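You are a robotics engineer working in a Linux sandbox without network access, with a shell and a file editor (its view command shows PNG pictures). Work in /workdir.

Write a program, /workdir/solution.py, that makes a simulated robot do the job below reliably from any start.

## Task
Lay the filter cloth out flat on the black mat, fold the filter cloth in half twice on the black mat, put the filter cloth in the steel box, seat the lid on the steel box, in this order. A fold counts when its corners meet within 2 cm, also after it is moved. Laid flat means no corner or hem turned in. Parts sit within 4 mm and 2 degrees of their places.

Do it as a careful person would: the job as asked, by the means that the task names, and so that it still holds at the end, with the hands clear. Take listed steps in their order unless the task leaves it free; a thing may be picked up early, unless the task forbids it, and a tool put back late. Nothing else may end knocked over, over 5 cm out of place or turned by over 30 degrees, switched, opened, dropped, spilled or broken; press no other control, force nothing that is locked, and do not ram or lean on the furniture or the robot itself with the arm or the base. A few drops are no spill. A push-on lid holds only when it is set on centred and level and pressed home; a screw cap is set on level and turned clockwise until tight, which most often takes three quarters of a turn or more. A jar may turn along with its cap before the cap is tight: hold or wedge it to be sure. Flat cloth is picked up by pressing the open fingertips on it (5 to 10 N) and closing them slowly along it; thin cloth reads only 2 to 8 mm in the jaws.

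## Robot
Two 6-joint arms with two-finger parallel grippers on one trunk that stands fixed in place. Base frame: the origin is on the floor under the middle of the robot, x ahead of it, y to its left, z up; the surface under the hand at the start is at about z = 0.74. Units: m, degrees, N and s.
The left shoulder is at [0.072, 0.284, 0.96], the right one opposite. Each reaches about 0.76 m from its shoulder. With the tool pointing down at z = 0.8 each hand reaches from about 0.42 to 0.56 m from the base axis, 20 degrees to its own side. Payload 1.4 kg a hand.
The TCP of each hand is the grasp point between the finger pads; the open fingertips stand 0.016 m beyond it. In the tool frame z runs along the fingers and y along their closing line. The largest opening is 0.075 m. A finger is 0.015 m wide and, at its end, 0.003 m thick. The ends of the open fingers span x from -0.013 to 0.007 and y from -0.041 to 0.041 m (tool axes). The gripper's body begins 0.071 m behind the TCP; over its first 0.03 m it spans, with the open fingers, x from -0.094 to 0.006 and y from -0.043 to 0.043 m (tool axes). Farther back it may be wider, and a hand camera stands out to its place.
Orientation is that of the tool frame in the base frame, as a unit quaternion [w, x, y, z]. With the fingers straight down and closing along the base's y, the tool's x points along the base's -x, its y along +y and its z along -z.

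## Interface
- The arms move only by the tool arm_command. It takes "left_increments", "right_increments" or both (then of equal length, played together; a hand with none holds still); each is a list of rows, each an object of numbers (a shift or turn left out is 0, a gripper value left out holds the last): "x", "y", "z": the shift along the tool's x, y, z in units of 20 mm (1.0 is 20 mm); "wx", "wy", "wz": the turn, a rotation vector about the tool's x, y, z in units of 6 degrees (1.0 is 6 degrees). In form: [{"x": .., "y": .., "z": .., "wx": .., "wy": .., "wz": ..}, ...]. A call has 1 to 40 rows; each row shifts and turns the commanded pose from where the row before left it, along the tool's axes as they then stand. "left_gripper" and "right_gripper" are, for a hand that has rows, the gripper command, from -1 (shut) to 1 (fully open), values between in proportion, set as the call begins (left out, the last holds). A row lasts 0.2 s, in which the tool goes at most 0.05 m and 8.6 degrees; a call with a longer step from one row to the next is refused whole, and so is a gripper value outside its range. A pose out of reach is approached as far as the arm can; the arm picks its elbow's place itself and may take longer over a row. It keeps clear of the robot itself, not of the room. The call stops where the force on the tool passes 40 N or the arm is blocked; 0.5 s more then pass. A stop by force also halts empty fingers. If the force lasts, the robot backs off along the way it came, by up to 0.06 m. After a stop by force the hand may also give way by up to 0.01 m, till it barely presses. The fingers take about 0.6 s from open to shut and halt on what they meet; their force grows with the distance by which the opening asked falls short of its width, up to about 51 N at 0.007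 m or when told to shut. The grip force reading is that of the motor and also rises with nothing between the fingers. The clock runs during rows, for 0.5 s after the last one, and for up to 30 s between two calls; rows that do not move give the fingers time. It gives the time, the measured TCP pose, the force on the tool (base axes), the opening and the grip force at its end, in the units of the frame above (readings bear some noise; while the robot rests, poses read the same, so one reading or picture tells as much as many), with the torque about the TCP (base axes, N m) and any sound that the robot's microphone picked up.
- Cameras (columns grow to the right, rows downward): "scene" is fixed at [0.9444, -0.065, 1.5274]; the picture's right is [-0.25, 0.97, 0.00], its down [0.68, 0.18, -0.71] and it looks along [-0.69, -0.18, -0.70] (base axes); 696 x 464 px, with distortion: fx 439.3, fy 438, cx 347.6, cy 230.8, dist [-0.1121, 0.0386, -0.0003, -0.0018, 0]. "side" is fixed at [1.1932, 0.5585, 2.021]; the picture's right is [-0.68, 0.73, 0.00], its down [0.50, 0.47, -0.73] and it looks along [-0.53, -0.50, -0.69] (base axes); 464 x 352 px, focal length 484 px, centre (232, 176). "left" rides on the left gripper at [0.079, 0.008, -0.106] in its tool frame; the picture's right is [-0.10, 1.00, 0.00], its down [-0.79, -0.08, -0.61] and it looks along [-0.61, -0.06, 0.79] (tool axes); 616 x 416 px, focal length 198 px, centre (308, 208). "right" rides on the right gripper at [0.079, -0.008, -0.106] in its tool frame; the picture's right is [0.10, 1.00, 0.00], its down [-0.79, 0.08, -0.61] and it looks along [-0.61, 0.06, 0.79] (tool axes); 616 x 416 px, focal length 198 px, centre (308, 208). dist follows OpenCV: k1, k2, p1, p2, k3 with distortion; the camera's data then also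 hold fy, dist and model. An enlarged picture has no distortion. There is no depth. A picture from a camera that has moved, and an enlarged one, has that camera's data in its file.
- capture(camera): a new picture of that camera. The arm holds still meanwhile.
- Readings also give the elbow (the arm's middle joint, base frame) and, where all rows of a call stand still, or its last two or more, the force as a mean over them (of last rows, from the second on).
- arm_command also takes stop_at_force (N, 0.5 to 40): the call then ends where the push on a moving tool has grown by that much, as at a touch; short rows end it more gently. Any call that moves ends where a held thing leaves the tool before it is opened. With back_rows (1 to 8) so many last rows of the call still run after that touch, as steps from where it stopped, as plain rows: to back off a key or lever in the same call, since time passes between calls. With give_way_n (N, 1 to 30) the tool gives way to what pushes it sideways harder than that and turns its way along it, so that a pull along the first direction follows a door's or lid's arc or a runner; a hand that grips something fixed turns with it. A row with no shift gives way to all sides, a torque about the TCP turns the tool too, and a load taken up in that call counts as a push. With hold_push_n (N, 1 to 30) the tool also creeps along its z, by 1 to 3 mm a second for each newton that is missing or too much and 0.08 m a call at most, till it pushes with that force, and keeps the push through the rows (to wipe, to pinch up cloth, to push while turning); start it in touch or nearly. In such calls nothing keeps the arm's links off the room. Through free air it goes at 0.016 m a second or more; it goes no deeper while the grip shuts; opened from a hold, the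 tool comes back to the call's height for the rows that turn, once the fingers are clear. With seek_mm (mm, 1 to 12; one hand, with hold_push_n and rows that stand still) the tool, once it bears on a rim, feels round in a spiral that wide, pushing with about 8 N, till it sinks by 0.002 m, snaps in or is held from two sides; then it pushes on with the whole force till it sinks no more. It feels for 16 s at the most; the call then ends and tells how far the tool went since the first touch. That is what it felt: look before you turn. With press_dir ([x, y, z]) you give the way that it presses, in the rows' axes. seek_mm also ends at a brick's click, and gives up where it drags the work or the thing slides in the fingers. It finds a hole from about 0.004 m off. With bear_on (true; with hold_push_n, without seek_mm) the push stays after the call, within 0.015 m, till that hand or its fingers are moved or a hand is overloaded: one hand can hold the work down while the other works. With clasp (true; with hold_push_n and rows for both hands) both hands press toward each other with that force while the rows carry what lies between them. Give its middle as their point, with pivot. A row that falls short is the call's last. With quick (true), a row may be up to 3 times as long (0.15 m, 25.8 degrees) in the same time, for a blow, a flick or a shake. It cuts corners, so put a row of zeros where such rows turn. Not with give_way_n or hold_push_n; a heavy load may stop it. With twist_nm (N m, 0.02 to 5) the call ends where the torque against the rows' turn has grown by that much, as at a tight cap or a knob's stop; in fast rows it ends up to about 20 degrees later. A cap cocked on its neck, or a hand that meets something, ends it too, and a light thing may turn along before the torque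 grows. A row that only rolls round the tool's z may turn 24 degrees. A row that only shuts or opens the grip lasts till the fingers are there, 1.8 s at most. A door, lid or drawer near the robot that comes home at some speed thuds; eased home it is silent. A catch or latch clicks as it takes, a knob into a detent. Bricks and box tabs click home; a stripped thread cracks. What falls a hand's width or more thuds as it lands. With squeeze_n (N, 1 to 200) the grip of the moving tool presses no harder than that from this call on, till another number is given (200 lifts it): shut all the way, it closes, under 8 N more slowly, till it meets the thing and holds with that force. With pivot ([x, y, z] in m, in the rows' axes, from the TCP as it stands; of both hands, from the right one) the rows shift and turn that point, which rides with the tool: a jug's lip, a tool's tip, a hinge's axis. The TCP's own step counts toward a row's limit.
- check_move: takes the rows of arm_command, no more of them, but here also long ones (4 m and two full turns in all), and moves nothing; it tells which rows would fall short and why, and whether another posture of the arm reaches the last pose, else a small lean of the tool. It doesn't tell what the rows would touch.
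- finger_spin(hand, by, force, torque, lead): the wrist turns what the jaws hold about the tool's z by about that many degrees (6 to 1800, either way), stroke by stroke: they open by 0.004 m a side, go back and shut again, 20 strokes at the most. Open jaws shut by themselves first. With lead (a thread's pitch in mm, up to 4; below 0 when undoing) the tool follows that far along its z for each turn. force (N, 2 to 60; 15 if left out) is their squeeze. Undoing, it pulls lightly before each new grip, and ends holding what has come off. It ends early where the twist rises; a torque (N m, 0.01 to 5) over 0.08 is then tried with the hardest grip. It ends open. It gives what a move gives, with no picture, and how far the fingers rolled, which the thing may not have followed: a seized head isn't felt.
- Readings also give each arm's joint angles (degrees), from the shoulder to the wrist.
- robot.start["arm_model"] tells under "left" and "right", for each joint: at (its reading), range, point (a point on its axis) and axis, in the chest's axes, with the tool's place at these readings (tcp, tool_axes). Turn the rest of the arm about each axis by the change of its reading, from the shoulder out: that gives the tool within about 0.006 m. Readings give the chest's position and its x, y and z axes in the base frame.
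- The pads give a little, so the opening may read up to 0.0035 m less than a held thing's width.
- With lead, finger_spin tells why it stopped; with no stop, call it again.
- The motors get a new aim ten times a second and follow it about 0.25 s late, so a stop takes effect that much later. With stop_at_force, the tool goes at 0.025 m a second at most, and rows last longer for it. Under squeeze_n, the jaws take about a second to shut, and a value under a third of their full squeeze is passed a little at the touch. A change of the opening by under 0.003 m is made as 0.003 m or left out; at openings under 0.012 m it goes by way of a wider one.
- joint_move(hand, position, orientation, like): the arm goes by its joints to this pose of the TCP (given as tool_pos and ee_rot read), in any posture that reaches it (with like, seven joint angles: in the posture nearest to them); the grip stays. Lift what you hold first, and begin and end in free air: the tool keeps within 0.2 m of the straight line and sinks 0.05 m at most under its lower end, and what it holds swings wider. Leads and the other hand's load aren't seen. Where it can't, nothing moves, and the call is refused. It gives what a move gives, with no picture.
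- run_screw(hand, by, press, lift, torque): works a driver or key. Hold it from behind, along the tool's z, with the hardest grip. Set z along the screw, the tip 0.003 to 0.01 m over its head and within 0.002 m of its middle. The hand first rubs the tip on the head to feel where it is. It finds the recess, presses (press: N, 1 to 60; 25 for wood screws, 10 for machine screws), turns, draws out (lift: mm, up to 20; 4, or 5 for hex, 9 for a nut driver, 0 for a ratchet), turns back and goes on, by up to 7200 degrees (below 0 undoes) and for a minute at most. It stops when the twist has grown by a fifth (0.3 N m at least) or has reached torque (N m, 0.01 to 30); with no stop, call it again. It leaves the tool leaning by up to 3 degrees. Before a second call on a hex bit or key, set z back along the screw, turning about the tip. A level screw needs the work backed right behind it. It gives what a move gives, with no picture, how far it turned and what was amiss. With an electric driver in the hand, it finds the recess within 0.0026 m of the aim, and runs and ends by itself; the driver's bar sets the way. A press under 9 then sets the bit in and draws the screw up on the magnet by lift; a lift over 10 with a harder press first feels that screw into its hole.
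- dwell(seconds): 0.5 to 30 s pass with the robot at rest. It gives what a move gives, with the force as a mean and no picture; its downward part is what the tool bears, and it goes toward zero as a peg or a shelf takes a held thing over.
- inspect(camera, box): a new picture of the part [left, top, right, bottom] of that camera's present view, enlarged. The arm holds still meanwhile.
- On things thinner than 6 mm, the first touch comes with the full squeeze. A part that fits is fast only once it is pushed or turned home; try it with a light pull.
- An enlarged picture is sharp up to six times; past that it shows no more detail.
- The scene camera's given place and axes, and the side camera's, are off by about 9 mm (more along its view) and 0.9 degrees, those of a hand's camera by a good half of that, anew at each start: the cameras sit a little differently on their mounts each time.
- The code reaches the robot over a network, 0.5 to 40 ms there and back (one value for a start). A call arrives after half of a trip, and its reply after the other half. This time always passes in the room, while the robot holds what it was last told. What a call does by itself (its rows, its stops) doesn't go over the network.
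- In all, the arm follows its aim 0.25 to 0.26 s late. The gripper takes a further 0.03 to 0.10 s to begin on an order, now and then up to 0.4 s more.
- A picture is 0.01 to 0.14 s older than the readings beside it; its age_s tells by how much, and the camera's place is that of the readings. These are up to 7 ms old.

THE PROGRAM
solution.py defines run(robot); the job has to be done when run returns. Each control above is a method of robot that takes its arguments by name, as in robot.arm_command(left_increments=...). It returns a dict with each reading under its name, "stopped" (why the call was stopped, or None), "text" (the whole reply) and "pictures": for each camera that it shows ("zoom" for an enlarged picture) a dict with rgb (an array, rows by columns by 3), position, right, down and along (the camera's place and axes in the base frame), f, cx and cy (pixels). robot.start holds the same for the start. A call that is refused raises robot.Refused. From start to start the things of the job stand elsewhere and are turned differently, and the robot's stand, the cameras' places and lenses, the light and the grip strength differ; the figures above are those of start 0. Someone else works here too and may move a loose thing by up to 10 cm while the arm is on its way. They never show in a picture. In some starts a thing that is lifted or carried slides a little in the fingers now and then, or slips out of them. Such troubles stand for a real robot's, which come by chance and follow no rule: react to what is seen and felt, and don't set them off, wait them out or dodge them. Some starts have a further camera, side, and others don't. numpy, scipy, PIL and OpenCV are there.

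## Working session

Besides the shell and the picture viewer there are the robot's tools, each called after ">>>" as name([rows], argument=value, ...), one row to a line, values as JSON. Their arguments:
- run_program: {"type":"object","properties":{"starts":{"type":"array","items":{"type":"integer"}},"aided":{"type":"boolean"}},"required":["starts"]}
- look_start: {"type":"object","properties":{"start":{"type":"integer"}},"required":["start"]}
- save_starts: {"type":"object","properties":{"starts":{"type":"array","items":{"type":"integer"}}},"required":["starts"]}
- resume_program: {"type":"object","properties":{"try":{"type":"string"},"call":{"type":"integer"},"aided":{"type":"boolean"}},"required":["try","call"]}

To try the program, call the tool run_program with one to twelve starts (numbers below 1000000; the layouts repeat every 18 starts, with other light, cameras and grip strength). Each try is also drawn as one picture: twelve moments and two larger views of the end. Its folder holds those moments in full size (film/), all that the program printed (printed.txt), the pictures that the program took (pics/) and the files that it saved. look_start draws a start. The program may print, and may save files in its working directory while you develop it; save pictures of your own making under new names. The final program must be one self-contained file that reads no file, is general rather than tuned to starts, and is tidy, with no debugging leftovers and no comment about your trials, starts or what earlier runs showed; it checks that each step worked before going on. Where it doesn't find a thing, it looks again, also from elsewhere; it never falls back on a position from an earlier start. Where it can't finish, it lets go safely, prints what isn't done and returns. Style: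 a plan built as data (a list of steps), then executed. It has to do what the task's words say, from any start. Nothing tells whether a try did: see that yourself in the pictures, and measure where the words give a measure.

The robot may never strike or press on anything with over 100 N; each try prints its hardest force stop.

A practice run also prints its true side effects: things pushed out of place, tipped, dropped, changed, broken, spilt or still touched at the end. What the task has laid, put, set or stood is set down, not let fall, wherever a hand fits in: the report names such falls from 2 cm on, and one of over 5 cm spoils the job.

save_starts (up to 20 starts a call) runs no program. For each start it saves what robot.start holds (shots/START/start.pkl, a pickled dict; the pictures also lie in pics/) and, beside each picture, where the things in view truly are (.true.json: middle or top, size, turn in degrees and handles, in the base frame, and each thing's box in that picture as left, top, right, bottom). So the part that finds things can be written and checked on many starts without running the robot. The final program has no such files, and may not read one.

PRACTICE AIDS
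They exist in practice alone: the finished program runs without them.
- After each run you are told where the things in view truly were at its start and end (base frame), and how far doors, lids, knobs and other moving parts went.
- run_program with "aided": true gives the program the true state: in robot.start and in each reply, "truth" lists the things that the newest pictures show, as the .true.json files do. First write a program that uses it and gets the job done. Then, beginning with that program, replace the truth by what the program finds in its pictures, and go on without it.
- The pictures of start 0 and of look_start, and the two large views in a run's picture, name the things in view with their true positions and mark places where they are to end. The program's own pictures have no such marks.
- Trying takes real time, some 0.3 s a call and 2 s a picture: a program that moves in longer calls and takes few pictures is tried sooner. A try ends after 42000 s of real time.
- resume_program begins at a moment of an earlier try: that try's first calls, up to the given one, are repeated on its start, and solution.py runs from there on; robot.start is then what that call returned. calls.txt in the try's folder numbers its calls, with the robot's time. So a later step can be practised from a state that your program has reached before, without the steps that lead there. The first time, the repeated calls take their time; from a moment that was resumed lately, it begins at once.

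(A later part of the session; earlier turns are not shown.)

```bash
cd /workdir; cat src/h_cloth_steps*
```

```text
# ---------------------------------------------------------------- spreading

LAYING = ((0.3, 0.295, 85, -35), (0.2, 0.19, 70, -5), (0.11, 0.09, 45, 20), (0.05, 0.035, 20, 40), (0, 0.014, 0, 50))
STRAIGHTENING = ((0.008, 0.035, 20), (0.045, 0.075, 40), (0.09, 0.085, 40), (0.045, 0.072, 40), (0.01, 0.036, 40),
                 (0, 0.022, 40))
SHOVELLING = ((0.03, 0.04, -30), (0.03, 0.004, -30), (-0.03, 0.004, -30), (-0.04, 0.03, -30))


class Site:
    """Where the cloth is to lie: its middle, and the way that leads from its near hem to its far one."""

    def __init__(self, middle, ahead):
        self.middle, self.ahead, self.left = np.array(middle), direction(ahead), left_of(direction(ahead))

    def xy(self, ahead, left=0.0):
        return self.middle + ahead * self.ahead + left * self.left


def choose_site(rig):
    between = (rig.left.foot + rig.right.foot)[:2] / 2
    near, rightmost = (between[0] + 0.245, 0.012) if between[0] > -0.45 else (-0.205, 0.025)
    return Site((near + CLOTH_SIDE / 2, np.clip(between[1], rightmost, 0.03)), 0.0)


class Hold:
    """A corner in the jaws, and how the hand must turn to lay the cloth ahead of it on the site."""

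    def __init__(self, scoop, toward, site):
        self.scoop, self.hand, self.hem = scoop, scoop.hand, scoop.hem(toward)
        self.yaw = heading(toward) - self.hem + wrap(heading(-side_of(self.hand) * site.left) - heading(toward))
        self.flips = direction(heading(scoop.bisector) + self.yaw) @ site.ahead < 0

    def joints(self, tip, share, steep, bend, guess):
        """For the cloth turned so far to the site, falling away ahead so steeply and bent so at the fingertips."""
        over, bend = (np.pi - steep, -bend) if self.flips else (steep, bend)
        yaw = share * self.yaw
        return self.hand.reach(tip, self.scoop.carrying(self.hem, yaw, over, bend), guess,
                               np.r_[direction(self.hem + yaw), 0])

    def strain(self, site):
        """How far the wrist would fall short of keeping the hem untwisted."""
        lying = self.scoop.facing + self.yaw - self.flips * side_of(self.hand) * np.pi / 2
        hanging = lying + side_of(self.hand) * np.pi / 4
        rolls = [facing - self.hand.outward(site.xy(ahead, side_of(self.hand) * 0.14))
                 for facing, ahead in ((hanging, 0.2), (lying, -0.15))]
        return sum((max(abs(roll) - rad(112), 0) / rad(60)) ** 2 for roll in rolls)


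def best_pair(job, corners, limit):
    """The cheapest scoops of two corners, by the left hand and the right, that keep the arms apart."""
    def cost(hold):
        return hold.scoop.cost + min(hold.strain(job.site), 2.5) + 2 * (nearly_open and not hold.flips)

    nearly_open = job.cloth.area > 0.7 * CLOTH_SIDE ** 2
    choices = [[(cost(Hold(s, other.xy - corner.xy, job.site)), s) for s in scoop_options(hand, corner)]
               for hand, corner, other in zip(job.rig.hands, corners, corners[::-1])]
    pairs = sorted(((a + b, s, t) for a, s in choices[0] for b, t in choices[1]), key=lambda pair: pair[0])
    return next(((cost, [s, t]) for cost, s, t in pairs if cost < limit and gap_between(s.balls, t.balls) > 0.03),
                (np.inf, None))


def shunning(corner, shunned):
    return sum(cost for xy, cost in shunned if norm(corner.xy - xy) < 0.03)


def choose_hem(job):
    """Scoops for the two pointed places of the outline that most likely span a whole hem."""
    def corner_cost(corner):
        return min(corner.doubt, 12) / 4 + min(corner.blunt / 0.012, 1) + shunning(corner, job.shunned)

    outline = job.cloth
    pairs = [(corner_cost(a) + corner_cost(b) + abs(norm(a.xy - b.xy) - CLOTH_SIDE + 0.01) / 0.04
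              + min(outline.bulge(a.xy, b.xy) / 0.03, 2), a, b)
             for a, b in permutations(outline.corners, 2)
             if norm(a.xy - b.xy) > 0.18 and unit(a.xy - b.xy) @ job.site.left > -0.35]
    best = (np.inf, None)
    for cost, *corners in sorted(pairs, key=lambda pair: pair[0]):
        extra, scoops = best_pair(job, corners, 2 * (best[0] - cost)) if cost < best[0] else (0, None)
        if scoops:
            best = (cost + extra / 2, scoops)
    note('hem cost', float(best[0]))
    return best[1]


def choose_corner(rig, outline, shunned):
    """A scoop, by the left hand if it can, of the place of the outline that is most likely a corner."""
    options = [(min(corner.doubt, 30) / 3 + scoop.cost + 4 * (hand is rig.right) + 2 * shunning(corner, shunned), scoop)
               for corner in outline.corners for hand in rig.hands for scoop in scoop_options(hand, corner)[:1]]
    return [min(options, key=lambda option: option[0])[1]] if options else None


def trail_out(rig, site, hand):
    """Hang the cloth by one corner and trail it over the mat, which brings its other corners out."""
    side = side_of(hand)
    start, end = site.xy(0.14, 0.02 - 0.17 * side), site.xy(-0.11, 0.03 + 0.16 * side)
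    facing = hand.outward(site.middle)
    rise = [upright(hand, at((hand.tip[:2] + start) / 2, 0.28)), upright(hand, at(start, 0.46), facing)]
    fall = [upright(hand, at(start + share * (end - start), height), facing)
            for share, height in ((0.14, 0.39), (0.8, 0.09), (1, 0.012))]
    if rig.line({hand: rise}, speed=0.25) and rig.line({hand: fall}, speed=0.18):
        let_go(rig, [hand], 0.03)


def hang_and_lay(rig, site, scoops):
    """Lift the cloth by two places, draw it taut, and lay it out toward the robot; how the hands hold it."""
    left, right = rig.hands
    holds = [Hold(s, t.xy - s.xy, site) for s, t in (scoops, scoops[::-1])]
    middle, across = (left.tip + right.tip)[:2] / 2, (left.tip - right.tip)[:2]
    swing, span = wrap(heading(site.left) - heading(across)), norm(across)
    front = max(0.01 - CLOTH_SIDE / 2, 0.033 - MAT_HALF[0] - site.middle @ site.ahead)
    top = site.xy(front + 0.34)

    def lead(stops, **options):
        routes = {hand: [hand.q] for hand in rig.hands}
        for xy, width, height, share, steep, bend in stops:
            way = direction(heading(across) + share * swing)
            for hold in holds:
                tip = at(xy + side_of(hold.hand) * width / 2 * way, height)
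                routes[hold.hand].append(hold.joints(tip, share, steep(hold), bend(hold), routes[hold.hand][-1]))
        if not rig.line({hand: route[1:] for hand, route in routes.items()}, **options):
            raise Failed('a corner was lost on the way')

    def rising(share):
        return (lambda hold: np.pi / 2 * (2 - share if hold.flips else share),
                lambda hold: (1 - share) * np.pi / 2 * (-1 if hold.flips else 1) - share * rad(45))

    def fixed(steep, bend):
        return lambda hold: rad(steep), lambda hold: rad(bend)

    lead([(middle + share ** 2 * (top - middle), max(0.96 * span, share * 0.2), 0.02 + 0.32 * share ** 0.7, share,
           *rising(share ** 0.6)) for share in (0.1, 0.25, 0.5, 0.75, 1)], speed=0.22)
    for _ in range(8):
        span = norm(left.tip - right.tip)
        lead([(top, span + 0.03, 0.34, 1, *rising(1))], speed=0.05)
        if norm(left.tip - right.tip) < span + 0.018:
            break
    span = norm(left.tip - right.tip)
    note('taut', float(span), 'flips', [h.flips for h in holds], [round(np.degrees(h.yaw)) for h in holds])
    aside = np.array([max(-0.13 - site.xy(front)[0], 0.02), 0.035]) * (span > CLOTH_SIDE + 0.035)
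    lead([(site.xy(front + ahead) + aside * (1 - ahead / 0.3), span + 0.008, height, 1, *fixed(steep, bend))
          for ahead, height, steep, bend in LAYING], speed=0.16)
    stage('laid', scoops)
    return holds


def flaw(outline, site):
    """How far the outline is from the whole square lying on the mat; under 1, no hem is turned in."""
    if outline.area < 0.8 * CLOTH_SIDE ** 2:
        return np.inf
    quad = outline.quad(site.ahead)
    sides = [(a.xy, b.xy) for a, b in zip(quad, quad[1:] + quad[:1])]
    note('quad', 'sides', np.array([norm(a - b) for a, b in sides]), 'bulge', np.array([outline.bulge(a, b, 0.03) for a, b in sides]), 'blunt', np.array([c.blunt for c in quad]), 'angle', [round(np.degrees(c.angle)) for c in quad])
    return max([(1 - outline.area / CLOTH_SIDE ** 2) / 0.04]
               + [max(c.blunt / 0.036, (np.abs(c.xy) - MAT_HALF).max() / 0.015) for c in quad]
               + [max((CLOTH_SIDE - norm(a - b)) / 0.016, outline.bulge(a, b, 0.03) / 0.012) for a, b in sides])


def missing_tip(job, corner):
    """How much of the corner's tip is missing, judged by how wide it ends in enlarged pictures."""
    rig, spot, missing = job.rig, [at(corner.xy + 0.025 * corner.inward)], []
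    for view in [rig.zoom(view, spot, 0.065) for view in job.views[:2]] + rig.fixed_views(spot, 0.065):
        points = cloth_outline([view]).points - corner.xy
        points = points[norm(points, axis=1) < 0.035]
        if len(points) > 30:
            depth, aside = points @ corner.inward, points @ left_of(corner.inward)
            missing.append(np.mean([np.ptp(aside[depth < depth.min() + cut]) / 2 - cut for cut in (0.002, 0.004, 0.006)]))
    stage_tip(job, corner, missing)
    return max(np.median(missing), corner.blunt - 0.005) if missing and corner.blunt < 0.016 else corner.blunt


def turned_tips(job):
    """The corners of the open cloth whose tips stand up or are turned in, the near ones first."""
    if job.tips is None:
        quad = job.cloth.quad(job.site.ahead)
        missing = [missing_tip(job, corner) for corner in quad]
        tips = [corner.xy + part * corner.inward for corner, part in zip(quad, missing)]
        job.limpness += np.clip(norm(tips[1] - tips[3]) - norm(tips[0] - tips[2]), -0.015, 0.015)
        note('  limpness', np.array([norm(tips[1] - tips[3]) - norm(tips[0] - tips[2]), job.limpness]))
        slack = 0.0003 * job.tries[flatten_tips]
        job.tips = [quad[k] for k, allowed in ((0, 0.0052), (3, 0.0052), (1, 0.0062), (2, 0.0062)) if missing[k] > allowed + slack]
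    return job.tips


def lies_open(job):
    return flaw(job.cloth, job.site) < min(0.8 + 0.05 * job.tries[spread_cloth], 1.3)


def lies_flat(job):
    return lies_open(job) and not turned_tips(job)


def lay_by(job, scoops):
    """Take the cloth by these two places and lay it out, noting which diagonal is limp; whether it could be taken."""
    rig, site = job.rig, job.site
    if not take(rig, scoops, 0.035):
        return False
    spot = scoops[0].xy - job.cloth.middle
    job.limpness *= -np.sign((spot @ site.ahead) * (spot @ site.left)) * (job.cloth.area > 0.9 * CLOTH_SIDE ** 2)
    doubled = [hold for hold in hang_and_lay(rig, site, scoops) if hold.hand.width > DOUBLED]
    job.limpness += sum(0.008 * side_of(hold.hand) for hold in doubled)
    job.tucked, job.shovelled = [hold.hand.tip[:2] for hold in doubled if not hold.flips], False
    job.shunned = [(hand.tip[:2], 1.0) for hand in rig.hands]
    let_go(rig, rig.hands)
    return True


def spread_cloth(job):
    """One round of spreading: lay the cloth out by a hem or, where none shows, trail it out by a corner."""
    rig, site, outline = job.rig, job.site, job.cloth
    if not len(outline.points):
        raise Failed('the cloth is not in view')
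    heap = outline.area < 0.035 and np.ptp(outline.points, axis=0).max() < 0.27 or outline.middle[1] > 0.2
    stuck = job.lays >= 3 and outline.area < 0.9 * CLOTH_SIDE ** 2
    scoops = not heap and not stuck and choose_hem(job) or choose_corner(rig, outline, job.shunned)
    if not scoops or job.misses >= 3:
        hand, job.shunned, job.lays, job.misses = pinch_anywhere(rig, outline), [], 0, 0
        return hand and trail_out(rig, site, hand)
    if len(scoops) == 2 and lay_by(job, scoops):
        job.lays, job.misses = job.lays + 1, 0
    elif len(scoops) == 1 and take(rig, scoops, 0.035):
        trail_out(rig, site, scoops[0].hand)
        job.shunned, job.lays, job.misses = [], 0, 0
    else:
        job.shunned, job.misses = job.shunned + [(scoop.xy, 3.0) for scoop in scoops], job.misses + 1


def straighten_tip(job, corner):
    """Scoop up a tip that is turned up and in, let the cloth's weight bend it back, and lay it down again."""
    rig = job.rig
    options = [scoop for hand in rig.hands for scoop in scoop_options(hand, corner, kind=TipScoop)]
    scoop = min(options, key=lambda scoop: scoop.cost, default=None)
    if not scoop or not take(rig, [scoop], 0.025):
        job.tucked.append(corner.xy)
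        raise Failed('the tip cannot be taken')
    doubled = scoop.hand.width > DOUBLED
    rig.line({scoop.hand: scoop.lifting(STRAIGHTENING)}, speed=0.12)
    stage('mended', [scoop])
    let_go(rig, [scoop.hand])
    if doubled and job.shovelled:
        job.tucked.append(corner.xy)
    elif doubled:
        job.shovelled = True
        stage_snap('before shovel', scoop.hand)
        rig.line({scoop.hand: scoop.lifting(SHOVELLING)}, speed=0.07, openings={scoop.hand: 0.0})


def turn_over(job):
    """Lay the open cloth out anew by its far corners."""
    scoops = best_pair(job, job.cloth.quad(job.site.ahead)[1:3], np.inf)[1] or choose_hem(job)
    if not scoops or not lay_by(job, scoops):
        raise Failed('the cloth cannot be turned over')


def flatten_tips(job):
    """Straighten a near tip; one that is far or tucked under is got at by turning the cloth over."""
    for corner in turned_tips(job):
        near = (corner.xy - job.cloth.middle) @ job.site.ahead < 0
        if near and all(norm(corner.xy - xy) > 0.06 for xy in job.tucked):
            return straighten_tip(job, corner)
    return turn_over(job)


# ---------------------------------------------------------------- folding

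End = namedtuple('End', 'xy inward')
HANG_HEIGHT = 0.178
SAGGING = np.array([1, 1.06])
TRAILING = ((0.235, 0.168, -5, 45), (0.195, 0.147, -5, 40), (0.14, 0.125, -5, 40), (0.08, 0.08, -5, 45),
            (0.025, 0.03, 0, 48), (0, 0.012, 0, 50))


def line_ends(job, along):
    """The two ends of the printed line that halves the cloth and runs about that way, the one behind first."""
    middle, _, angle = cv2.minAreaRect(np.float32(job.cloth.points))
    along = direction(heading(along) + wrap(rad(angle) - heading(along), np.pi / 2))
    half = np.ptp(job.cloth.points @ along) / 2
    places = [printed_line(job.views, middle - half * way, way, (0.02, 0.06), LAYER, 0.025) for way in (along, -along)]
    if any(xy is None for xy in places):
        raise Failed('the line to fold on does not show')
    along = unit(places[1] - places[0])
    return [End(job.cloth.crossing(xy, along), way) for xy, way in zip(places, (along, -along))]


def line_pinch(hand, end, ahead, tilt):
    """A pinch of this end of the line, the fingers pointing ahead by this tilt at least; or None."""
    options = scoop_options(hand, end, 1, (tilt,), (0,), LinePinch)
    return next((pinch for pinch in options if direction(pinch.facing) @ ahead > 0), None)


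def lead_line(rig, grips, way, stops, speed):
    """Lead the pinches through stops that give each its place, its height and how far it points against the way."""
    routes = {grip.hand: [grip.hand.q] for grip in grips}
    for stop in stops:
        for grip, (xy, height, trailing) in zip(grips, stop):
            axes = tipped(way, rad(trailing)) @ about_z(wrap(heading(way) - heading(grip.inward), np.pi)) @ grip.axes
            routes[grip.hand].append(grip.hand.reach(at(xy, height), axes, routes[grip.hand][-1], np.r_[left_of(way), 0]))
    went = rig.line({hand: route[1:] for hand, route in routes.items()}, speed)
    if not went and len(stops) > 1 or min(hand.width for hand in routes) < HOLDING:
        raise Failed('the cloth was lost on the way')


def folding_place(job):
    """Where the middle of the cloth is to lie once folded: ahead between the arms, and clear of the box."""
    site, between = job.site, (job.rig.left.foot + job.rig.right.foot)[:2] / 2
    clear = np.clip(0.333 - (between - job.box.middle) @ site.left, 0, 0.05)
    return site.xy(-0.003, (between - site.middle) @ site.left + clear)


def line_grips(job):
    """For each side that the cloth can be laid down toward: its cost, that side, and the near and the far pinch."""
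    rig, ahead, place = job.rig, job.site.ahead, folding_place(job)
    near_end, far_end = line_ends(job, ahead)
    plans = []
    for hand in rig.hands:
        grips = [line_pinch(rig.other(hand), near_end, ahead, 6), line_pinch(hand, far_end, ahead, 36)]
        cost = norm(far_end.xy - hand.foot[:2]) + 2 * norm(place - hand.foot[:2]) - 10 * firm_side(job, side_of(hand))
        plans += [(cost, side_of(hand), grips)] if all(grips) else []
    return sorted(plans, key=lambda plan: plan[0])


def firm_side(job, side):
    """Whether the near corner on this side lies on the firm diagonal, whose tips do not tuck under when scooped."""
    return side * job.limpness <= 0


def lies_ready(job):
    """Whether the cloth lies flat, and so that the first fold can bring a firm corner lowest."""
    if not lies_flat(job):
        return False
    with suppress(Failed):
        return job.tries[turn_over] >= 2 or any(firm_side(job, side) for _, side, _ in line_grips(job))
    return True


def fold_once(job):
    """Lift the cloth by its middle line, so that both halves hang from it, and lay them down on one side."""
    rig, ahead, plans = job.rig, job.site.ahead, line_grips(job)
    if not plans:
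        raise Failed('the line is out of reach')
    _, side, (near, far) = plans[0]
    grips, way, job.hem_side, job.setbacks = [near, far], side * job.site.left, -side, 0
    note('  limp', np.array([job.limpness, stage_limpness(job)]), 'hem', job.hem_side, 'plans', len(plans))
    if not take(rig, [far], 0.015):
        raise Failed('the line cannot be taken')
    lead_line(rig, [far], way, [[(far.pinch, 0.02, 40)]], 0.1)
    if not take(rig, [near], 0.015):
        raise Failed('the line cannot be taken')
    start = np.array([near.pinch, far.pinch])
    end = folding_place(job) + CLOTH_SIDE / 4 * way
    halves = np.outer([-0.5, 0.5], ahead)
    top = end - TRAILING[0][0] * way + norm(start[1] - start[0]) * halves
    lead_line(rig, grips, way, [zip(start + share * (top - start), rise * HANG_HEIGHT * SAGGING, (-12, 42))
                                for share, rise in ((0.05, 0.4), (0.25, 0.8), (0.5, 1), (0.9, 1))], 0.16)
    lead_line(rig, grips, way, [zip(top + 0.02 * halves, TRAILING[0][1] * SAGGING, TRAILING[0][2:])], 0.05)
    span = (far.hand.tip - near.hand.tip)[:2] @ ahead + 0.004
    note('  span', np.array([norm(start[1] - start[0]), span]))
    stage('hanging', grips, 0.17)
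    lead_line(rig, grips, way, [zip(end - back * way + span * halves, height * SAGGING, trailing)
                                for back, height, *trailing in TRAILING[1:]], 0.12)
    stage('laid', grips, 0.17)
    let_go(rig, rig.hands)


FOLD_ARC = ((0.03, 0.09), (0.11, 0.22), (0.3, 0.35), (0.5, 0.39), (0.68, 0.33), (0.83, 0.2), (0.95, 0.06), (1, 0))


def fold_route(scoop, other, goal, arc=FOLD_ARC):
    """Joint angles that carry a scooped corner over onto the goal, and how badly the arm manages that."""
    hand, hem = scoop.hand, scoop.hem(other.xy - scoop.xy)
    along = direction(hem)
    start = scoop.pinch - 0.004 * scoop.inward
    held = start - scoop.shove - scoop.xy
    end = goal - held + (2 * held @ along - 0.011) * along
    route, strain = [scoop.q], 0.0
    for share, rise in arc:
        tip = at(start + share * (end - start), 0.015 + rise * norm(end - start))
        over = np.pi - 2 * np.arctan2(rise, share)
        relief = turn([0, scoop.tilt * (0.35 * np.sin(over) + 0.3 * over / np.pi), 0])
        axes = scoop.carrying(hem, 0, over, np.pi / 2 - over * 135 / 180) @ relief
        route.append(hand.reach(tip, axes, route[-1], np.r_[along, 0]))
        place, actual = hand.pose(route[-1])
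        strain = max(strain, norm(place - tip) / 0.002 + norm((axes.T - actual.T) @ np.r_[along, 0]) / 0.3)
    return route[1:], strain + norm(turn_vector(axes.T @ actual)) / rad(30)


def plan_fold(rig, corners, goals):
    """The cost and the scoops, by the left hand and the right, that best carry the corners onto the goals."""
    choices = []
    for hand, corner, other, goal in zip(rig.hands, corners, corners[::-1], goals):
        choices.append([])
        for scoop in scoop_options(hand, corner, 2, (0, 24), (0,)):
            route, strain = fold_route(scoop, other, goal, FOLD_ARC[1::2])
            stops = np.array([scoop.pose(HOVER), scoop.q] + route)
            between = interp1d(range(len(stops)), stops, axis=0)(np.linspace(0, len(stops) - 1, 2 * len(stops) - 1))
            choices[-1].append((scoop.cost + strain, scoop, [hand.balls(q) for q in between]))
    plans = [(a + b + max(0.03 - min(map(gap_between, left_balls, right_balls)), 0) / 0.005, [s, t])
             for a, s, left_balls in choices[0] for b, t, right_balls in choices[1]]
    return min(plans, key=lambda plan: plan[0], default=(np.inf, None))


def fold_again(job):
    """Scoop up the two far corners and carry them over onto the near ones."""
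    rig = job.rig
    near_left, far_left, far_right, near_right = job.cloth.quad(job.site.ahead)
    goals = [corner.xy + 0.002 * corner.inward for corner in (near_left, near_right)]
    cost, scoops = plan_fold(rig, (far_left, far_right), goals)
    note('fold plan', float(cost), *goals)
    if not scoops:
        raise Failed('the corners are out of reach')
    loose = scoops[job.hem_side < 0]
    loose.thinnest, loose.shove = DOUBLED, 0.004 * loose.bisector - 0.009 * job.site.ahead
    if not take(rig, scoops, 0.02):
        raise Failed('the corners cannot be taken')
    routes = {s.hand: fold_route(s, t, goal)[0] for s, t, goal in zip(scoops, scoops[::-1], goals)}
    lifted = rig.line({hand: route[:2] for hand, route in routes.items()}, speed=0.12)
    if not lifted or left_behind(rig, loose, 0.085):
        lay_back(rig, scoops)
        raise Spoilt('a layer was left behind')
    if not rig.line({hand: route[2:] for hand, route in routes.items()}, speed=0.12):
        raise Spoilt('a corner was lost on the way')
    rig.settle(rig.hands)
    stage_fold('end', scoops)
    let_go(rig, rig.hands)


def has_shape(outline, short, long):
    """Whether the outline fills a rectangle with these sides; a flap that is off makes it wider or leaves it gaps."""
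    if not len(outline.points):
        return False
    sides = sorted(cv2.minAreaRect(np.float32(outline.points))[1])
    note('shape', np.array(sides), 'fill', outline.area / (short * long))
    return sides[0] < short + 0.012 and sides[1] < 1.04 * long + 0.009 and outline.area > 0.84 * short * long


def folded_once(job):
    return job.setbacks < 3 and has_shape(job.cloth, CLOTH_SIDE / 2, CLOTH_SIDE)


def folded_twice(job):
    return job.setbacks < 3 and has_shape(job.cloth, CLOTH_SIDE / 2, CLOTH_SIDE / 2)
```

```bash
cd /workdir; cat src/g_cloth_hands* src/i_box.py src/y_job.py src/z_run.py
```

```text
# ---------------------------------------------------------------- handling the cloth

CLOTH_SIDE = 0.318
LAYER = 0.002
SCOOP_OPENINGS = {1: 0.034, 2: 0.04, 4: 0.058}
SCOOP_STEPS = {1: 0.0013, 2: 0.0024, 4: 0.005}
SCOOP_LEADS = {1: 0.0, 2: 0.008, 4: 0.012}
SCOOP_MARGIN = 0.006
SCOOP_DEPTH = 0.02
JAW_SPEED = 0.026
PRESS_FORCE = 2.0
HOVER = 0.09
HOLDING = 0.0011
DOUBLED = 0.00205
ELBOW_SPARE = rad(37)


def side_of(hand):
    return 1 if hand.name == 'left' else -1


def upright(hand, tip, facing=None, tilt=0.0):
    """Joint angles for this place with the fingers pointing down as nearly as they can, facing so or as now."""
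    way = hand.outward(tip)
    roll = np.clip(hand.q[5] if facing is None else facing - way, JOINT_LOW[5], JOINT_HIGH[5])
    guess = np.r_[hand.joints(tip, grip_axes(way, tilt))[:5], roll]
    return hand.reach(tip, grip_axes(way + roll, tilt, way), guess, np.r_[left_of(direction(way)), 0])


def watch_pose(hand, xy):
    """A pose high by the shoulder from which the hand's camera sees this place clear of the fingers."""
    way, far = hand.outward(xy), norm(xy - hand.foot[:2])
    tilt = np.clip(np.arctan2(far - 0.13, 0.45) - rad(8), rad(12), rad(45))
    return upright(hand, at(hand.foot[:2] + 0.24 * direction(way), 0.33), way, tilt)


def park_pose(hand):
    """A pose off to the arm's own side, out of the other's way and of the cameras' view."""
    way = hand.outward((0, 0)) / 4 + side_of(hand) * rad(55)
    return upright(hand, at(hand.foot[:2] + 0.27 * direction(way), 0.3), way, rad(20))


def tipped(toward, angle):
    """The turn that tips this level direction downward."""
    return turn(np.r_[left_of(toward), 0] * angle)


class Scoop:
    """A grasp in which one finger holds the cloth down and the other sweeps a corner over the mat up against it."""

    press, aims, narrowest, slide, across, thinnest = 3.0, 2, 0.014, 0.85, 0.0, HOLDING

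    def __init__(self, hand, xy, bisector, layers, swing, side, least_tilt):
        self.hand, self.bisector, self.layers, self.least_tilt = hand, bisector, layers, least_tilt
        self.opening, self.step, self.lead = SCOOP_OPENINGS[layers], SCOOP_STEPS[layers], SCOOP_LEADS[layers]
        self.swing, self.shove = swing, np.zeros(2)
        self.inward = direction(heading(bisector) + self.across + swing)
        self.facing = hand.outward(xy) + wrap(heading(self.inward) + side * np.pi / 2 - hand.outward(xy))
        self.aim_at(xy)

    def aim_at(self, xy):
        """Take this as the place to be grasped, and tilt the fingers until the arm has room to spare there."""
        hand, self.xy = self.hand, xy
        for self.tilt in np.arange(self.least_tilt, rad(49), rad(2)):
            self.place()
            self.axes = grip_axes(self.facing, self.tilt)
            self.q = hand.joints(at(self.middle), self.leaning(0))
            lifted = hand.joints(at(self.pinch, 0.015), self.leaning(1))
            self.possible = hand.can_take(self.q) and joint_room(lifted) > rad(2)
            if self.possible and min(self.q[2], lifted[2]) > ELBOW_SPARE:
                break
        fingers = hand.fingers(self.q, self.opening)
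        self.possible = self.possible and all(thing.gaps(fingers).min() > 0.004 for thing in hand.obstacles.values())
        self.balls = hand.balls(self.q)
        self.cost = (self.tilt / rad(30)) ** 2 + (self.swing / rad(25)) ** 2

    def place(self):
        """Set where the open fingers come down, and where they meet."""
        heel = min(self.tilt / rad(12), 1) * 0.008 * direction(self.facing)
        self.middle = (self.xy + heel + self.inward * (self.opening / 2 - SCOOP_MARGIN)
                       + self.opening / 2 * (self.bisector - self.inward * (self.inward @ self.bisector)))
        self.pinch = self.middle + self.opening / 2 * self.inward + self.shove

    def leaning(self, shut):
        """Axes that keep the outer finger on the mat and the inner one on the cloth when the jaws are so far shut."""
        return tipped(self.inward, -self.step / max((1 - shut) * self.opening, self.narrowest)) @ self.axes

    def pose(self, height, xy=None, shut=0.0):
        drop = self.step * min((1 - shut) * self.opening / self.narrowest, 1)
        tip = at(self.middle if xy is None else xy, height + 0.005 * np.sin(self.tilt) + drop / 2)
        return self.hand.reach(tip, self.leaning(shut), self.q, self.axes[:, 1])

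    def sighted(self, view, within):
        """Where a view from close by shows the place to be taken; None if it is not there."""
        outline = cloth_outline([view])
        if not len(outline.points):
            return None
        corners = [corner.handle for corner in outline.corners if corner.inward @ self.bisector > 0.3]
        places = sorted(corners, key=lambda xy: norm(xy - self.xy)) + [outline.points[outline.nearest(self.xy)]]
        return next((xy for xy in places if norm(xy - self.xy) < within), None)

    def aimed(self, view, within):
        xy = self.sighted(view, within)
        if xy is not None:
            self.aim_at(xy)
        return xy is not None

    def miss(self):
        return self.hand.tip[:2] - self.middle

    def amiss(self, rig):
        return not -0.007 < self.miss() @ self.inward < 0.004 or norm(self.miss()) > 0.008

    def sweeping(self, shares):
        """Joint aims with which the sticking joints slide the fingers to their meeting place, as the jaws shut so far."""
        hand, start = self.hand, self.hand.tip[:2]
        path = np.array([self.pose(-0.003, start + shut * (self.pinch - start), shut) for shut in shares])
        moves, usual = path[-1] - path[0], stiction(hand.q)
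        ways = np.where(np.abs(moves) > rad(0.5), np.sign(moves), np.sign(hand.aim - hand.q))
        pull = hand.bearing(np.r_[self.inward, 0])
        pull = pull * self.lead / norm(hand.pose(hand.q + pull)[0] - hand.tip)
        hand.goal, hand.load = path[-1], hand.load + pull
        return list(path + hand.load + ways * usual * np.where(ways * hand.load < 0, self.slide, 1))

    def lifting(self, stops):
        """Joint angles for stops that are so far inward of the pinch, so high, and point so far toward the cloth."""
        route = [self.hand.q]
        for inward, height, lean in stops:
            route.append(self.hand.reach(at(self.pinch + inward * self.bisector, height),
                                         tipped(self.bisector, -rad(lean)) @ self.axes, route[-1], self.axes[:, 0]))
        return route[1:]

    def hem(self, toward):
        """The heading of the corner's hem that runs more nearly that way."""
        angle = wrap(heading(toward) - heading(self.bisector))
        return heading(toward) - angle + np.copysign(np.pi / 4, angle)

    def carrying(self, hem, yaw, over, bend):
        """Axes that keep a line of this heading level, the cloth yawed, turned over about it and bent at the tips."""
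        body = left_of(direction(hem)) * np.sign(left_of(direction(hem)) @ self.bisector)
        return about_z(yaw) @ tipped(body, over) @ tipped(self.inward, bend - np.pi / 2) @ self.axes


class TipScoop(Scoop):
    """A scoop of a square corner whose tip is turned in."""

    def sighted(self, view, within):
        outline = cloth_outline([view])
        corner = outline.square_corner(outline.nearest(self.xy)) if len(outline.points) > 200 else None
        if corner and corner.doubt < 20 and norm(corner.handle - self.xy) < within:
            return corner.handle
        return super().sighted(view, within)


class EdgeScoop(Scoop):
    """A scoop of a place on the cloth's edge, the bisector standing square to it."""

    def sighted(self, view, within):
        outline = cloth_outline([view])
        xy = outline.crossing(self.xy, self.bisector) if len(outline.points) else None
        return xy if xy is not None and norm(xy - self.xy) < within else None


class Pinch(Scoop):
    """A grasp in which both fingers press on the cloth, either side of the bisector, and gather it up."""

    press, aims, across, inset = 7.0, 1, np.pi / 2, 0.05

    def place(self):
        self.middle = self.pinch = self.xy + self.inset * self.bisector
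        self.step = 0.0


class LinePinch(Pinch, EdgeScoop):
    """A pinch at the end of a printed line."""

    aims, inset = 4, 0.018

    def amiss(self, rig):
        """Whether the fingertips, where they have come down, are off the edge or off the line between them."""
        across, tip = left_of(self.bisector), self.hand.tip
        line = printed_line([rig.glance(self.hand)], tip[:2], self.bisector, (0.0, 0.02), tip[2] - MAT_Z, 0.009)
        note('   line', self.hand.name[0], None if line is None else np.array([(line - self.xy) @ across, (tip[:2] - line) @ across]))
        if line is not None:
            self.xy = self.xy + ((line - self.xy) @ across) * across
            self.place()
        return not -0.007 < self.miss() @ self.bisector < 0.004 or abs(self.miss() @ across) > 0.0015


def scoop_options(hand, corner, layers=1, tilts=(0,), swings=(0, 15, -15, 30, -30), kind=Scoop):
    """The scoops of this corner that the hand can make, the easiest first."""
    options = [kind(hand, corner.xy, corner.inward, layers, rad(swing), side, rad(tilt))
               for swing in swings for side in (1, -1) for tilt in tilts]
    return sorted((scoop for scoop in options if scoop.possible), key=lambda scoop: scoop.cost)


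def touch_down(rig, scoops):
    """Set the open fingertips on their places, again where they miss."""
    rig.line({s.hand: [s.pose(0.024)] for s in scoops}, rows=3)
    astray, leads = scoops, dict.fromkeys(scoops, 0.0)
    for left in reversed(range(scoops[0].aims)):
        rig.line({s.hand: [s.pose(0.009, s.middle + leads[s])] for s in astray}, rows=2)
        rig.line({s.hand: [s.pose(-0.003, s.middle + leads[s])] for s in astray}, speed=0.02,
                 loads={s.hand: s.hand.bearing(-s.press * UP) for s in astray})
        note(' miss', *[np.array([s.miss() @ s.bisector, s.miss() @ left_of(s.bisector)]) for s in astray])
        astray = [s for s in astray if s.amiss(rig)]
        if not left or not astray:
            break
        leads = {s: leads[s] - 0.7 * s.miss() for s in astray}
        rig.line({s.hand: [s.pose(0.02, s.middle + leads[s])] for s in astray}, rows=2)


def sweep(rig, scoops):
    """Shut the jaws slowly while each hand follows the place where its fingers are to meet."""
    closed = JAW_SPEED * ROW_TIME * np.arange(max(s.opening for s in scoops) / JAW_SPEED / ROW_TIME + 2)
    aims = {s.hand: s.sweeping(np.minimum(closed / s.opening, 1)) for s in scoops}
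    rig.command({hand: list(np.linspace(hand.aim, path[0], 3)[1:]) for hand, path in aims.items()})
    stage_scoop('ready', scoops)
    rig.command({hand: path[1:] for hand, path in aims.items()}, **rig.set_jaws(dict.fromkeys(aims, 0.0)), squeeze_n=30)
    if max(hand.width for hand in aims) > 0.006:
        rig.rest(0.5)
    note('  swept', *[f'w{s.hand.width * 1e4:.0f} lag {(s.pinch - s.hand.tip[:2]) @ s.inward * 1e3:.0f} z{(s.hand.tip[2] - MAT_Z) * 1e3:.1f}' for s in scoops])
    stage_scoop('shut', scoops)
    for scoop in scoops:
        scoop.pinch = scoop.hand.tip[:2]
    rig.line({s.hand: [s.pose(0.016, s.pinch, 1)] for s in scoops}, speed=0.1)


def take(rig, scoops, within=0.025):
    """Look closely, set the open fingers down and sweep the cloth up; whether all hands hold it."""
    idle = {hand: park_pose(hand) for hand in rig.hands if all(s.hand is not hand for s in scoops) and hand.opening}
    for tried, steeper in enumerate((1.0, 1.4, 0.5)):
        if not rig.travel({s.hand: s.pose(HOVER) for s in scoops} | idle, openings={s.hand: s.opening for s in scoops}):
            return False
        idle = {}
        for scoop in scoops:
            scoop.step *= steeper
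            if not scoop.aimed(rig.look(scoop.hand.name), within + 0.01 * tried):
                note('aim failed')
                return False
        touch_down(rig, scoops)
        note(*[f'press {s.hand.name[0]} {(s.xy * 1e3).round()} in {np.degrees(heading(s.inward)):.0f} face {np.degrees(s.facing):.0f} tilt {np.degrees(s.tilt):.0f} z{(s.hand.tip[2] - MAT_Z) * 1e3:.0f} off {s.miss() @ s.bisector * 1e3:.0f},{s.miss() @ left_of(s.bisector) * 1e3:.0f} F{s.hand.force[2]:.0f} step {s.step * 1e3:.1f} |' for s in scoops])
        stage_scoop('down', scoops)
        sweep(rig, scoops)
        stage_scoop('held', scoops)
        scoops = [s for s in scoops if s.hand.width < s.thinnest]
        if not scoops:
            return True
        rig.line({s.hand: [s.pose(0.008, s.xy + SCOOP_DEPTH * s.bisector, 1)] for s in scoops}, speed=0.05)
        let_go(rig, [scoop.hand for scoop in scoops])
    return False


def left_behind(rig, scoop, beyond):
    """Whether a layer sticks out so far beyond the outer finger, now that the hand has lifted the corner."""
    view, (tip, axes) = rig.glance(scoop.hand), scoop.hand.pose()
    outer = -axes[:, 1] * np.sign(scoop.axes[:2, 1] @ scoop.inward)
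    edge = largest_patch(cloth_pixels(view))[0][:, ::-1]
    stage_left(scoop, ((view.rays(edge) - unit(tip - view.place)) @ outer).max(initial=0))
    return ((view.rays(edge) - unit(tip - view.place)) @ outer > beyond).sum() > 5


def lay_back(rig, scoops):
    """Put scooped corners back where they lay."""
    rig.line({s.hand: [s.pose(0.035, s.pinch, 1), s.pose(0.01, s.xy + SCOOP_DEPTH * s.bisector, 1)] for s in scoops}, speed=0.1)
    let_go(rig, [scoop.hand for scoop in scoops])


def let_go(rig, hands, opening=0.018):
    """Open the fingers a little and draw them back off the cloth."""
    rig.grip(dict.fromkeys(hands, opening), rows=2)
    routes = {}
    for hand in hands:
        tip, axes = hand.pose()
        routes[hand] = [hand.reach(tip - back * axes[:, 2] + up * UP, axes, hand.q)
                        for back, up in ((0.024, 0.006), (0.04, 0.03))]
    rig.line(routes, speed=0.12)


def pinch_anywhere(rig, outline):
    """Pinch the cloth up where it is deepest and a hand gets at it; that hand, or None."""
    depth = cv2.distanceTransform(np.uint8(outline.mask), cv2.DIST_L2, 3)[::12, ::12]
    cells = np.argwhere(depth > 8)
    for xy in TABLE_GRID.place(12 * cells[np.argsort(-depth[tuple(cells.T)])])[:80]:
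        hand = min(rig.hands, key=lambda hand: norm(xy - hand.foot[:2]))
        low, high = (upright(hand, at(xy, height), hand.outward(xy)) for height in (0.002, 0.12))
        clear = all(thing.gaps(hand.fingers(low, 0.04)).min() > 0.006 for thing in rig.obstacles.values())
        if clear and not rig.obstacles['lid'].outside(xy) < 0 and norm(hand.pose(low)[0] - at(xy)) < 0.006:
            rig.travel({hand: high, rig.other(hand): park_pose(rig.other(hand))}, openings={hand: 0.04})
            rig.line({hand: [upright(hand, at(xy, 0.03))]}, speed=0.12)
            rig.line({hand: [low]}, speed=0.03, loads={hand: hand.bearing(-PRESS_FORCE * UP, low)})
            rig.grip({hand: 0.0}, rows=9, squeeze_n=30)
            rig.line({hand: [high]}, speed=0.12)
            return hand if hand.width > HOLDING else None
    return None


def put_down(rig):
    """Lower whatever the hands still hold to just over the mat, and let it go."""
    for hand in rig.hands:
        if hand.opening == 0 and hand.width > HOLDING and hand.tip[2] > MAT_Z + 0.04:
            side = side_of(hand)
            place = np.clip(hand.tip[:2] * [1, side], [-0.12, 0.08], [0.05, 0.14]) * [1, side]
            rig.line({hand: [upright(hand, at(place, 0.015))]}, speed=0.15)
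        if hand.opening == 0:
            let_go(rig, [hand], 0.03)


# ---------------------------------------------------------------- into the box

BOX_LIFTING = ((0.008, 0.03, 5), (0.03, 0.06, 10))
BOX_HANGING = ((0.1, 0.14, 30), (0.16, 0.235, 40), (0.16, 0.27, 20))
BOX_TRAILING = ((0.165, 0.27), (0.15, 0.2), (0.07, 0.135), (0.02, 0.07), (0, 0.025))


def box_cloth(job):
    """Scoop up the four loose corners together, hang the cloth by them, and trail it along the box's diagonal."""
    rig, box, hand = job.rig, job.box, job.rig.right
    corner = job.cloth.quad(job.site.ahead)[0 if job.hem_side > 0 else 3]
    options = [scoop for scoop in scoop_options(hand, corner, 4, (0,), (0,)) if direction(scoop.facing) @ job.site.ahead > 0]
    if not options or not take(rig, options[:1], 0.02):
        raise Failed('the folded cloth cannot be taken')
    scoop = options[0]
    if not rig.line({hand: scoop.lifting(BOX_LIFTING)}, speed=0.1) or left_behind(rig, scoop, 0.19):
        lay_back(rig, [scoop])
        raise Spoilt('a layer was left behind')
    yaw = wrap(box.yaw + np.pi / 4 - heading(scoop.bisector), np.pi / 2)
    way = -direction(heading(scoop.bisector) + yaw)
    route = scoop.lifting(BOX_HANGING)
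    for back, height in BOX_TRAILING:
        route.append(hand.reach(at(box.middle + (0.073 - back) * way, height),
                                tipped(way, rad(20)) @ about_z(yaw) @ scoop.axes, route[-1], np.r_[left_of(way), 0]))
    for part in (slice(0, 4), slice(4, None)):
        if not rig.line({hand: route[part]}, speed=0.14) or hand.width < HOLDING:
            raise Spoilt('the cloth was lost on the way')
        stage_fold(part.start, [scoop])
    let_go(rig, [hand], 0.022)


def boxed(job):
    """Whether the cloth shows in the box's opening, and nowhere outside it."""
    grid = Grid(job.box.middle - 0.2, job.box.middle + 0.2, 0.002)
    beyond = job.box.outside(grid.xy)
    shown = [grid.draw(view, cloth_pixels(view) & ~view.hidden, MAT_Z + BOX_RIM) > 0.5 for view in job.views]
    inside, outside = ([(cloth & part).sum() * grid.step ** 2 for cloth in shown] for part in (beyond < 0, beyond > 0.005))
    note('boxed', np.array(inside) * 10, np.array(outside) * 10)
    return max(inside) > 0.008 and sorted(outside)[-2] < 0.0004


# ---------------------------------------------------------------- the job

TIME_LIMIT = 1800
HEAP_FOCUS, MAT_FOCUS, STEEL_FOCUS = np.array([-0.06, 0.2]), np.array([-0.02, 0.04]), np.array([0.05, -0.3])
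VANTAGES = np.array([[0.0, -0.12], [0.05, -0.3], [0.2, -0.2], [-0.1, -0.35]])


class Job:
    """The robot, and the things as they were last seen."""

    def __init__(self, rig):
        self.rig, self.site, self.tries = rig, choose_site(rig), Counter()
        self.cloth = self.tips = self.box = self.lid = self.carried = None
        self.views, self.shunned, self.tucked = [], [], []
        self.lays = self.misses = self.setbacks = self.hem_side = self.limpness = 0
        self.shovelled = False

    def track(self, views):
        """Follow the lid and the box in these views, search for them where they have moved, and keep clear of them."""
        lid, box = self.lid, self.box
        self.lid = lid = lid and lid.half and fit_lid(views, lid) or find_lid(views) or lid
        if lid and lid.height < BOX_RIM:
            self.box = box = box and fit_box(hide(views, lid), box) or find_box(views, lid) or box
        if lid and box:
            self.rig.obstacles.update(box=Square(box.middle, box.yaw, BOX_HALF + 0.0015, BOX_RIM),
                                      lid=Square(lid.middle, lid.yaw, LID_HALF, lid.height),
                                      knob=Square(lid.middle, 0.0, KNOB_RADIUS, lid.height + KNOB_TOP))
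            stage_things(self)

    def look(self, focus):
        """Stand back, and see the things with all cameras, closely round the focus."""
        rig = self.rig
        rig.travel({hand: watch_pose(hand, focus) for hand in rig.hands})
        hands = [rig.look(hand.name) for hand in rig.hands]
        steel = rig.fixed_views([at(STEEL_FOCUS)], 0.28)
        self.views = hands + (steel if focus is STEEL_FOCUS else rig.fixed_views([at(focus)], 0.25))
        self.cloth, self.tips = cloth_outline(self.views), None
        stage(f'area {self.cloth.area:.4f}')
        self.track(steel + hands)


def steel_found(job):
    return job.box is not None and job.lid is not None


def find_steel(job):
    """Look closely for the box and the lid, each time from elsewhere."""
    rig, place = job.rig, VANTAGES[job.tries[find_steel] % len(VANTAGES)]
    rig.travel({hand: watch_pose(hand, place) for hand in rig.hands})
    job.track(rig.close_views(rig.hands, [at(STEEL_FOCUS)], 0.28))


Step = namedtuple('Step', 'name act check focus tries needs_last')
PLAN = (
    Step('find the box and the lid', find_steel, steel_found, HEAP_FOCUS, 5, False),
    Step('make room for the cloth', park_lid, lid_aside, HEAP_FOCUS, 4, False),
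    Step('spread the cloth out', spread_cloth, lies_open, MAT_FOCUS, 40, False),
    Step('lay its corners flat', flatten_tips, lies_flat, MAT_FOCUS, 24, True),
    Step('turn the cloth the right way', turn_over, lies_ready, MAT_FOCUS, 2, True),
    Step('fold the cloth in half', fold_once, folded_once, MAT_FOCUS, 10, True),
    Step('fold the cloth in half again', fold_again, folded_twice, MAT_FOCUS, 12, True),
    Step('put the cloth in the box', box_cloth, boxed, STEEL_FOCUS, 10, True),
    Step('seat the lid on the box', seat_lid, seated, STEEL_FOCUS, 8, False),
)


def free_hands(job):
    """Set down whatever the hands still hold."""
    rig, carried, job.carried = job.rig, job.carried, None
    if carried and carried.hand.opening == 0 and carried.held():
        with suppress(Failed):
            carried.set_down(rig, parking_place(job))
    if carried and carried.hand.opening == 0:
        leave_knob(rig)
    put_down(rig)


def execute(job, plan):
    """Try each step until its check holds, going back where earlier work has come undone; the steps left."""
    done = 0
    while done < len(plan):
        step = plan[done]
        if step.check(job):
            done += 1
        elif step.needs_last and not plan[done - 1].check(job):
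            done -= 1
        elif job.tries[step.act] >= step.tries or job.rig.time > TIME_LIMIT:
            break
        else:
            job.tries[step.act] += 1
            note('####', step.name, job.tries[step.act])
            focus = step.focus
            try:
                step.act(job)
            except (Failed, job.rig.robot.Refused) as trouble:
                print(f'{step.name}: {trouble}')
                job.setbacks += 3 if isinstance(trouble, Spoilt) else 1
                focus = MAT_FOCUS if step.needs_last else focus
            free_hands(job)
            job.look(focus)
    return plan[done:]


def run(robot):
    left = PLAN
    try:
        rig = Rig(robot, start_survey(robot))
        learn_arms(rig)
        left = execute(Job(rig), PLAN)
    except (Failed, robot.Refused) as trouble:
        print(trouble)
    print('Not done: ' + '; '.join(step.name for step in left) if left else 'Done.')
```

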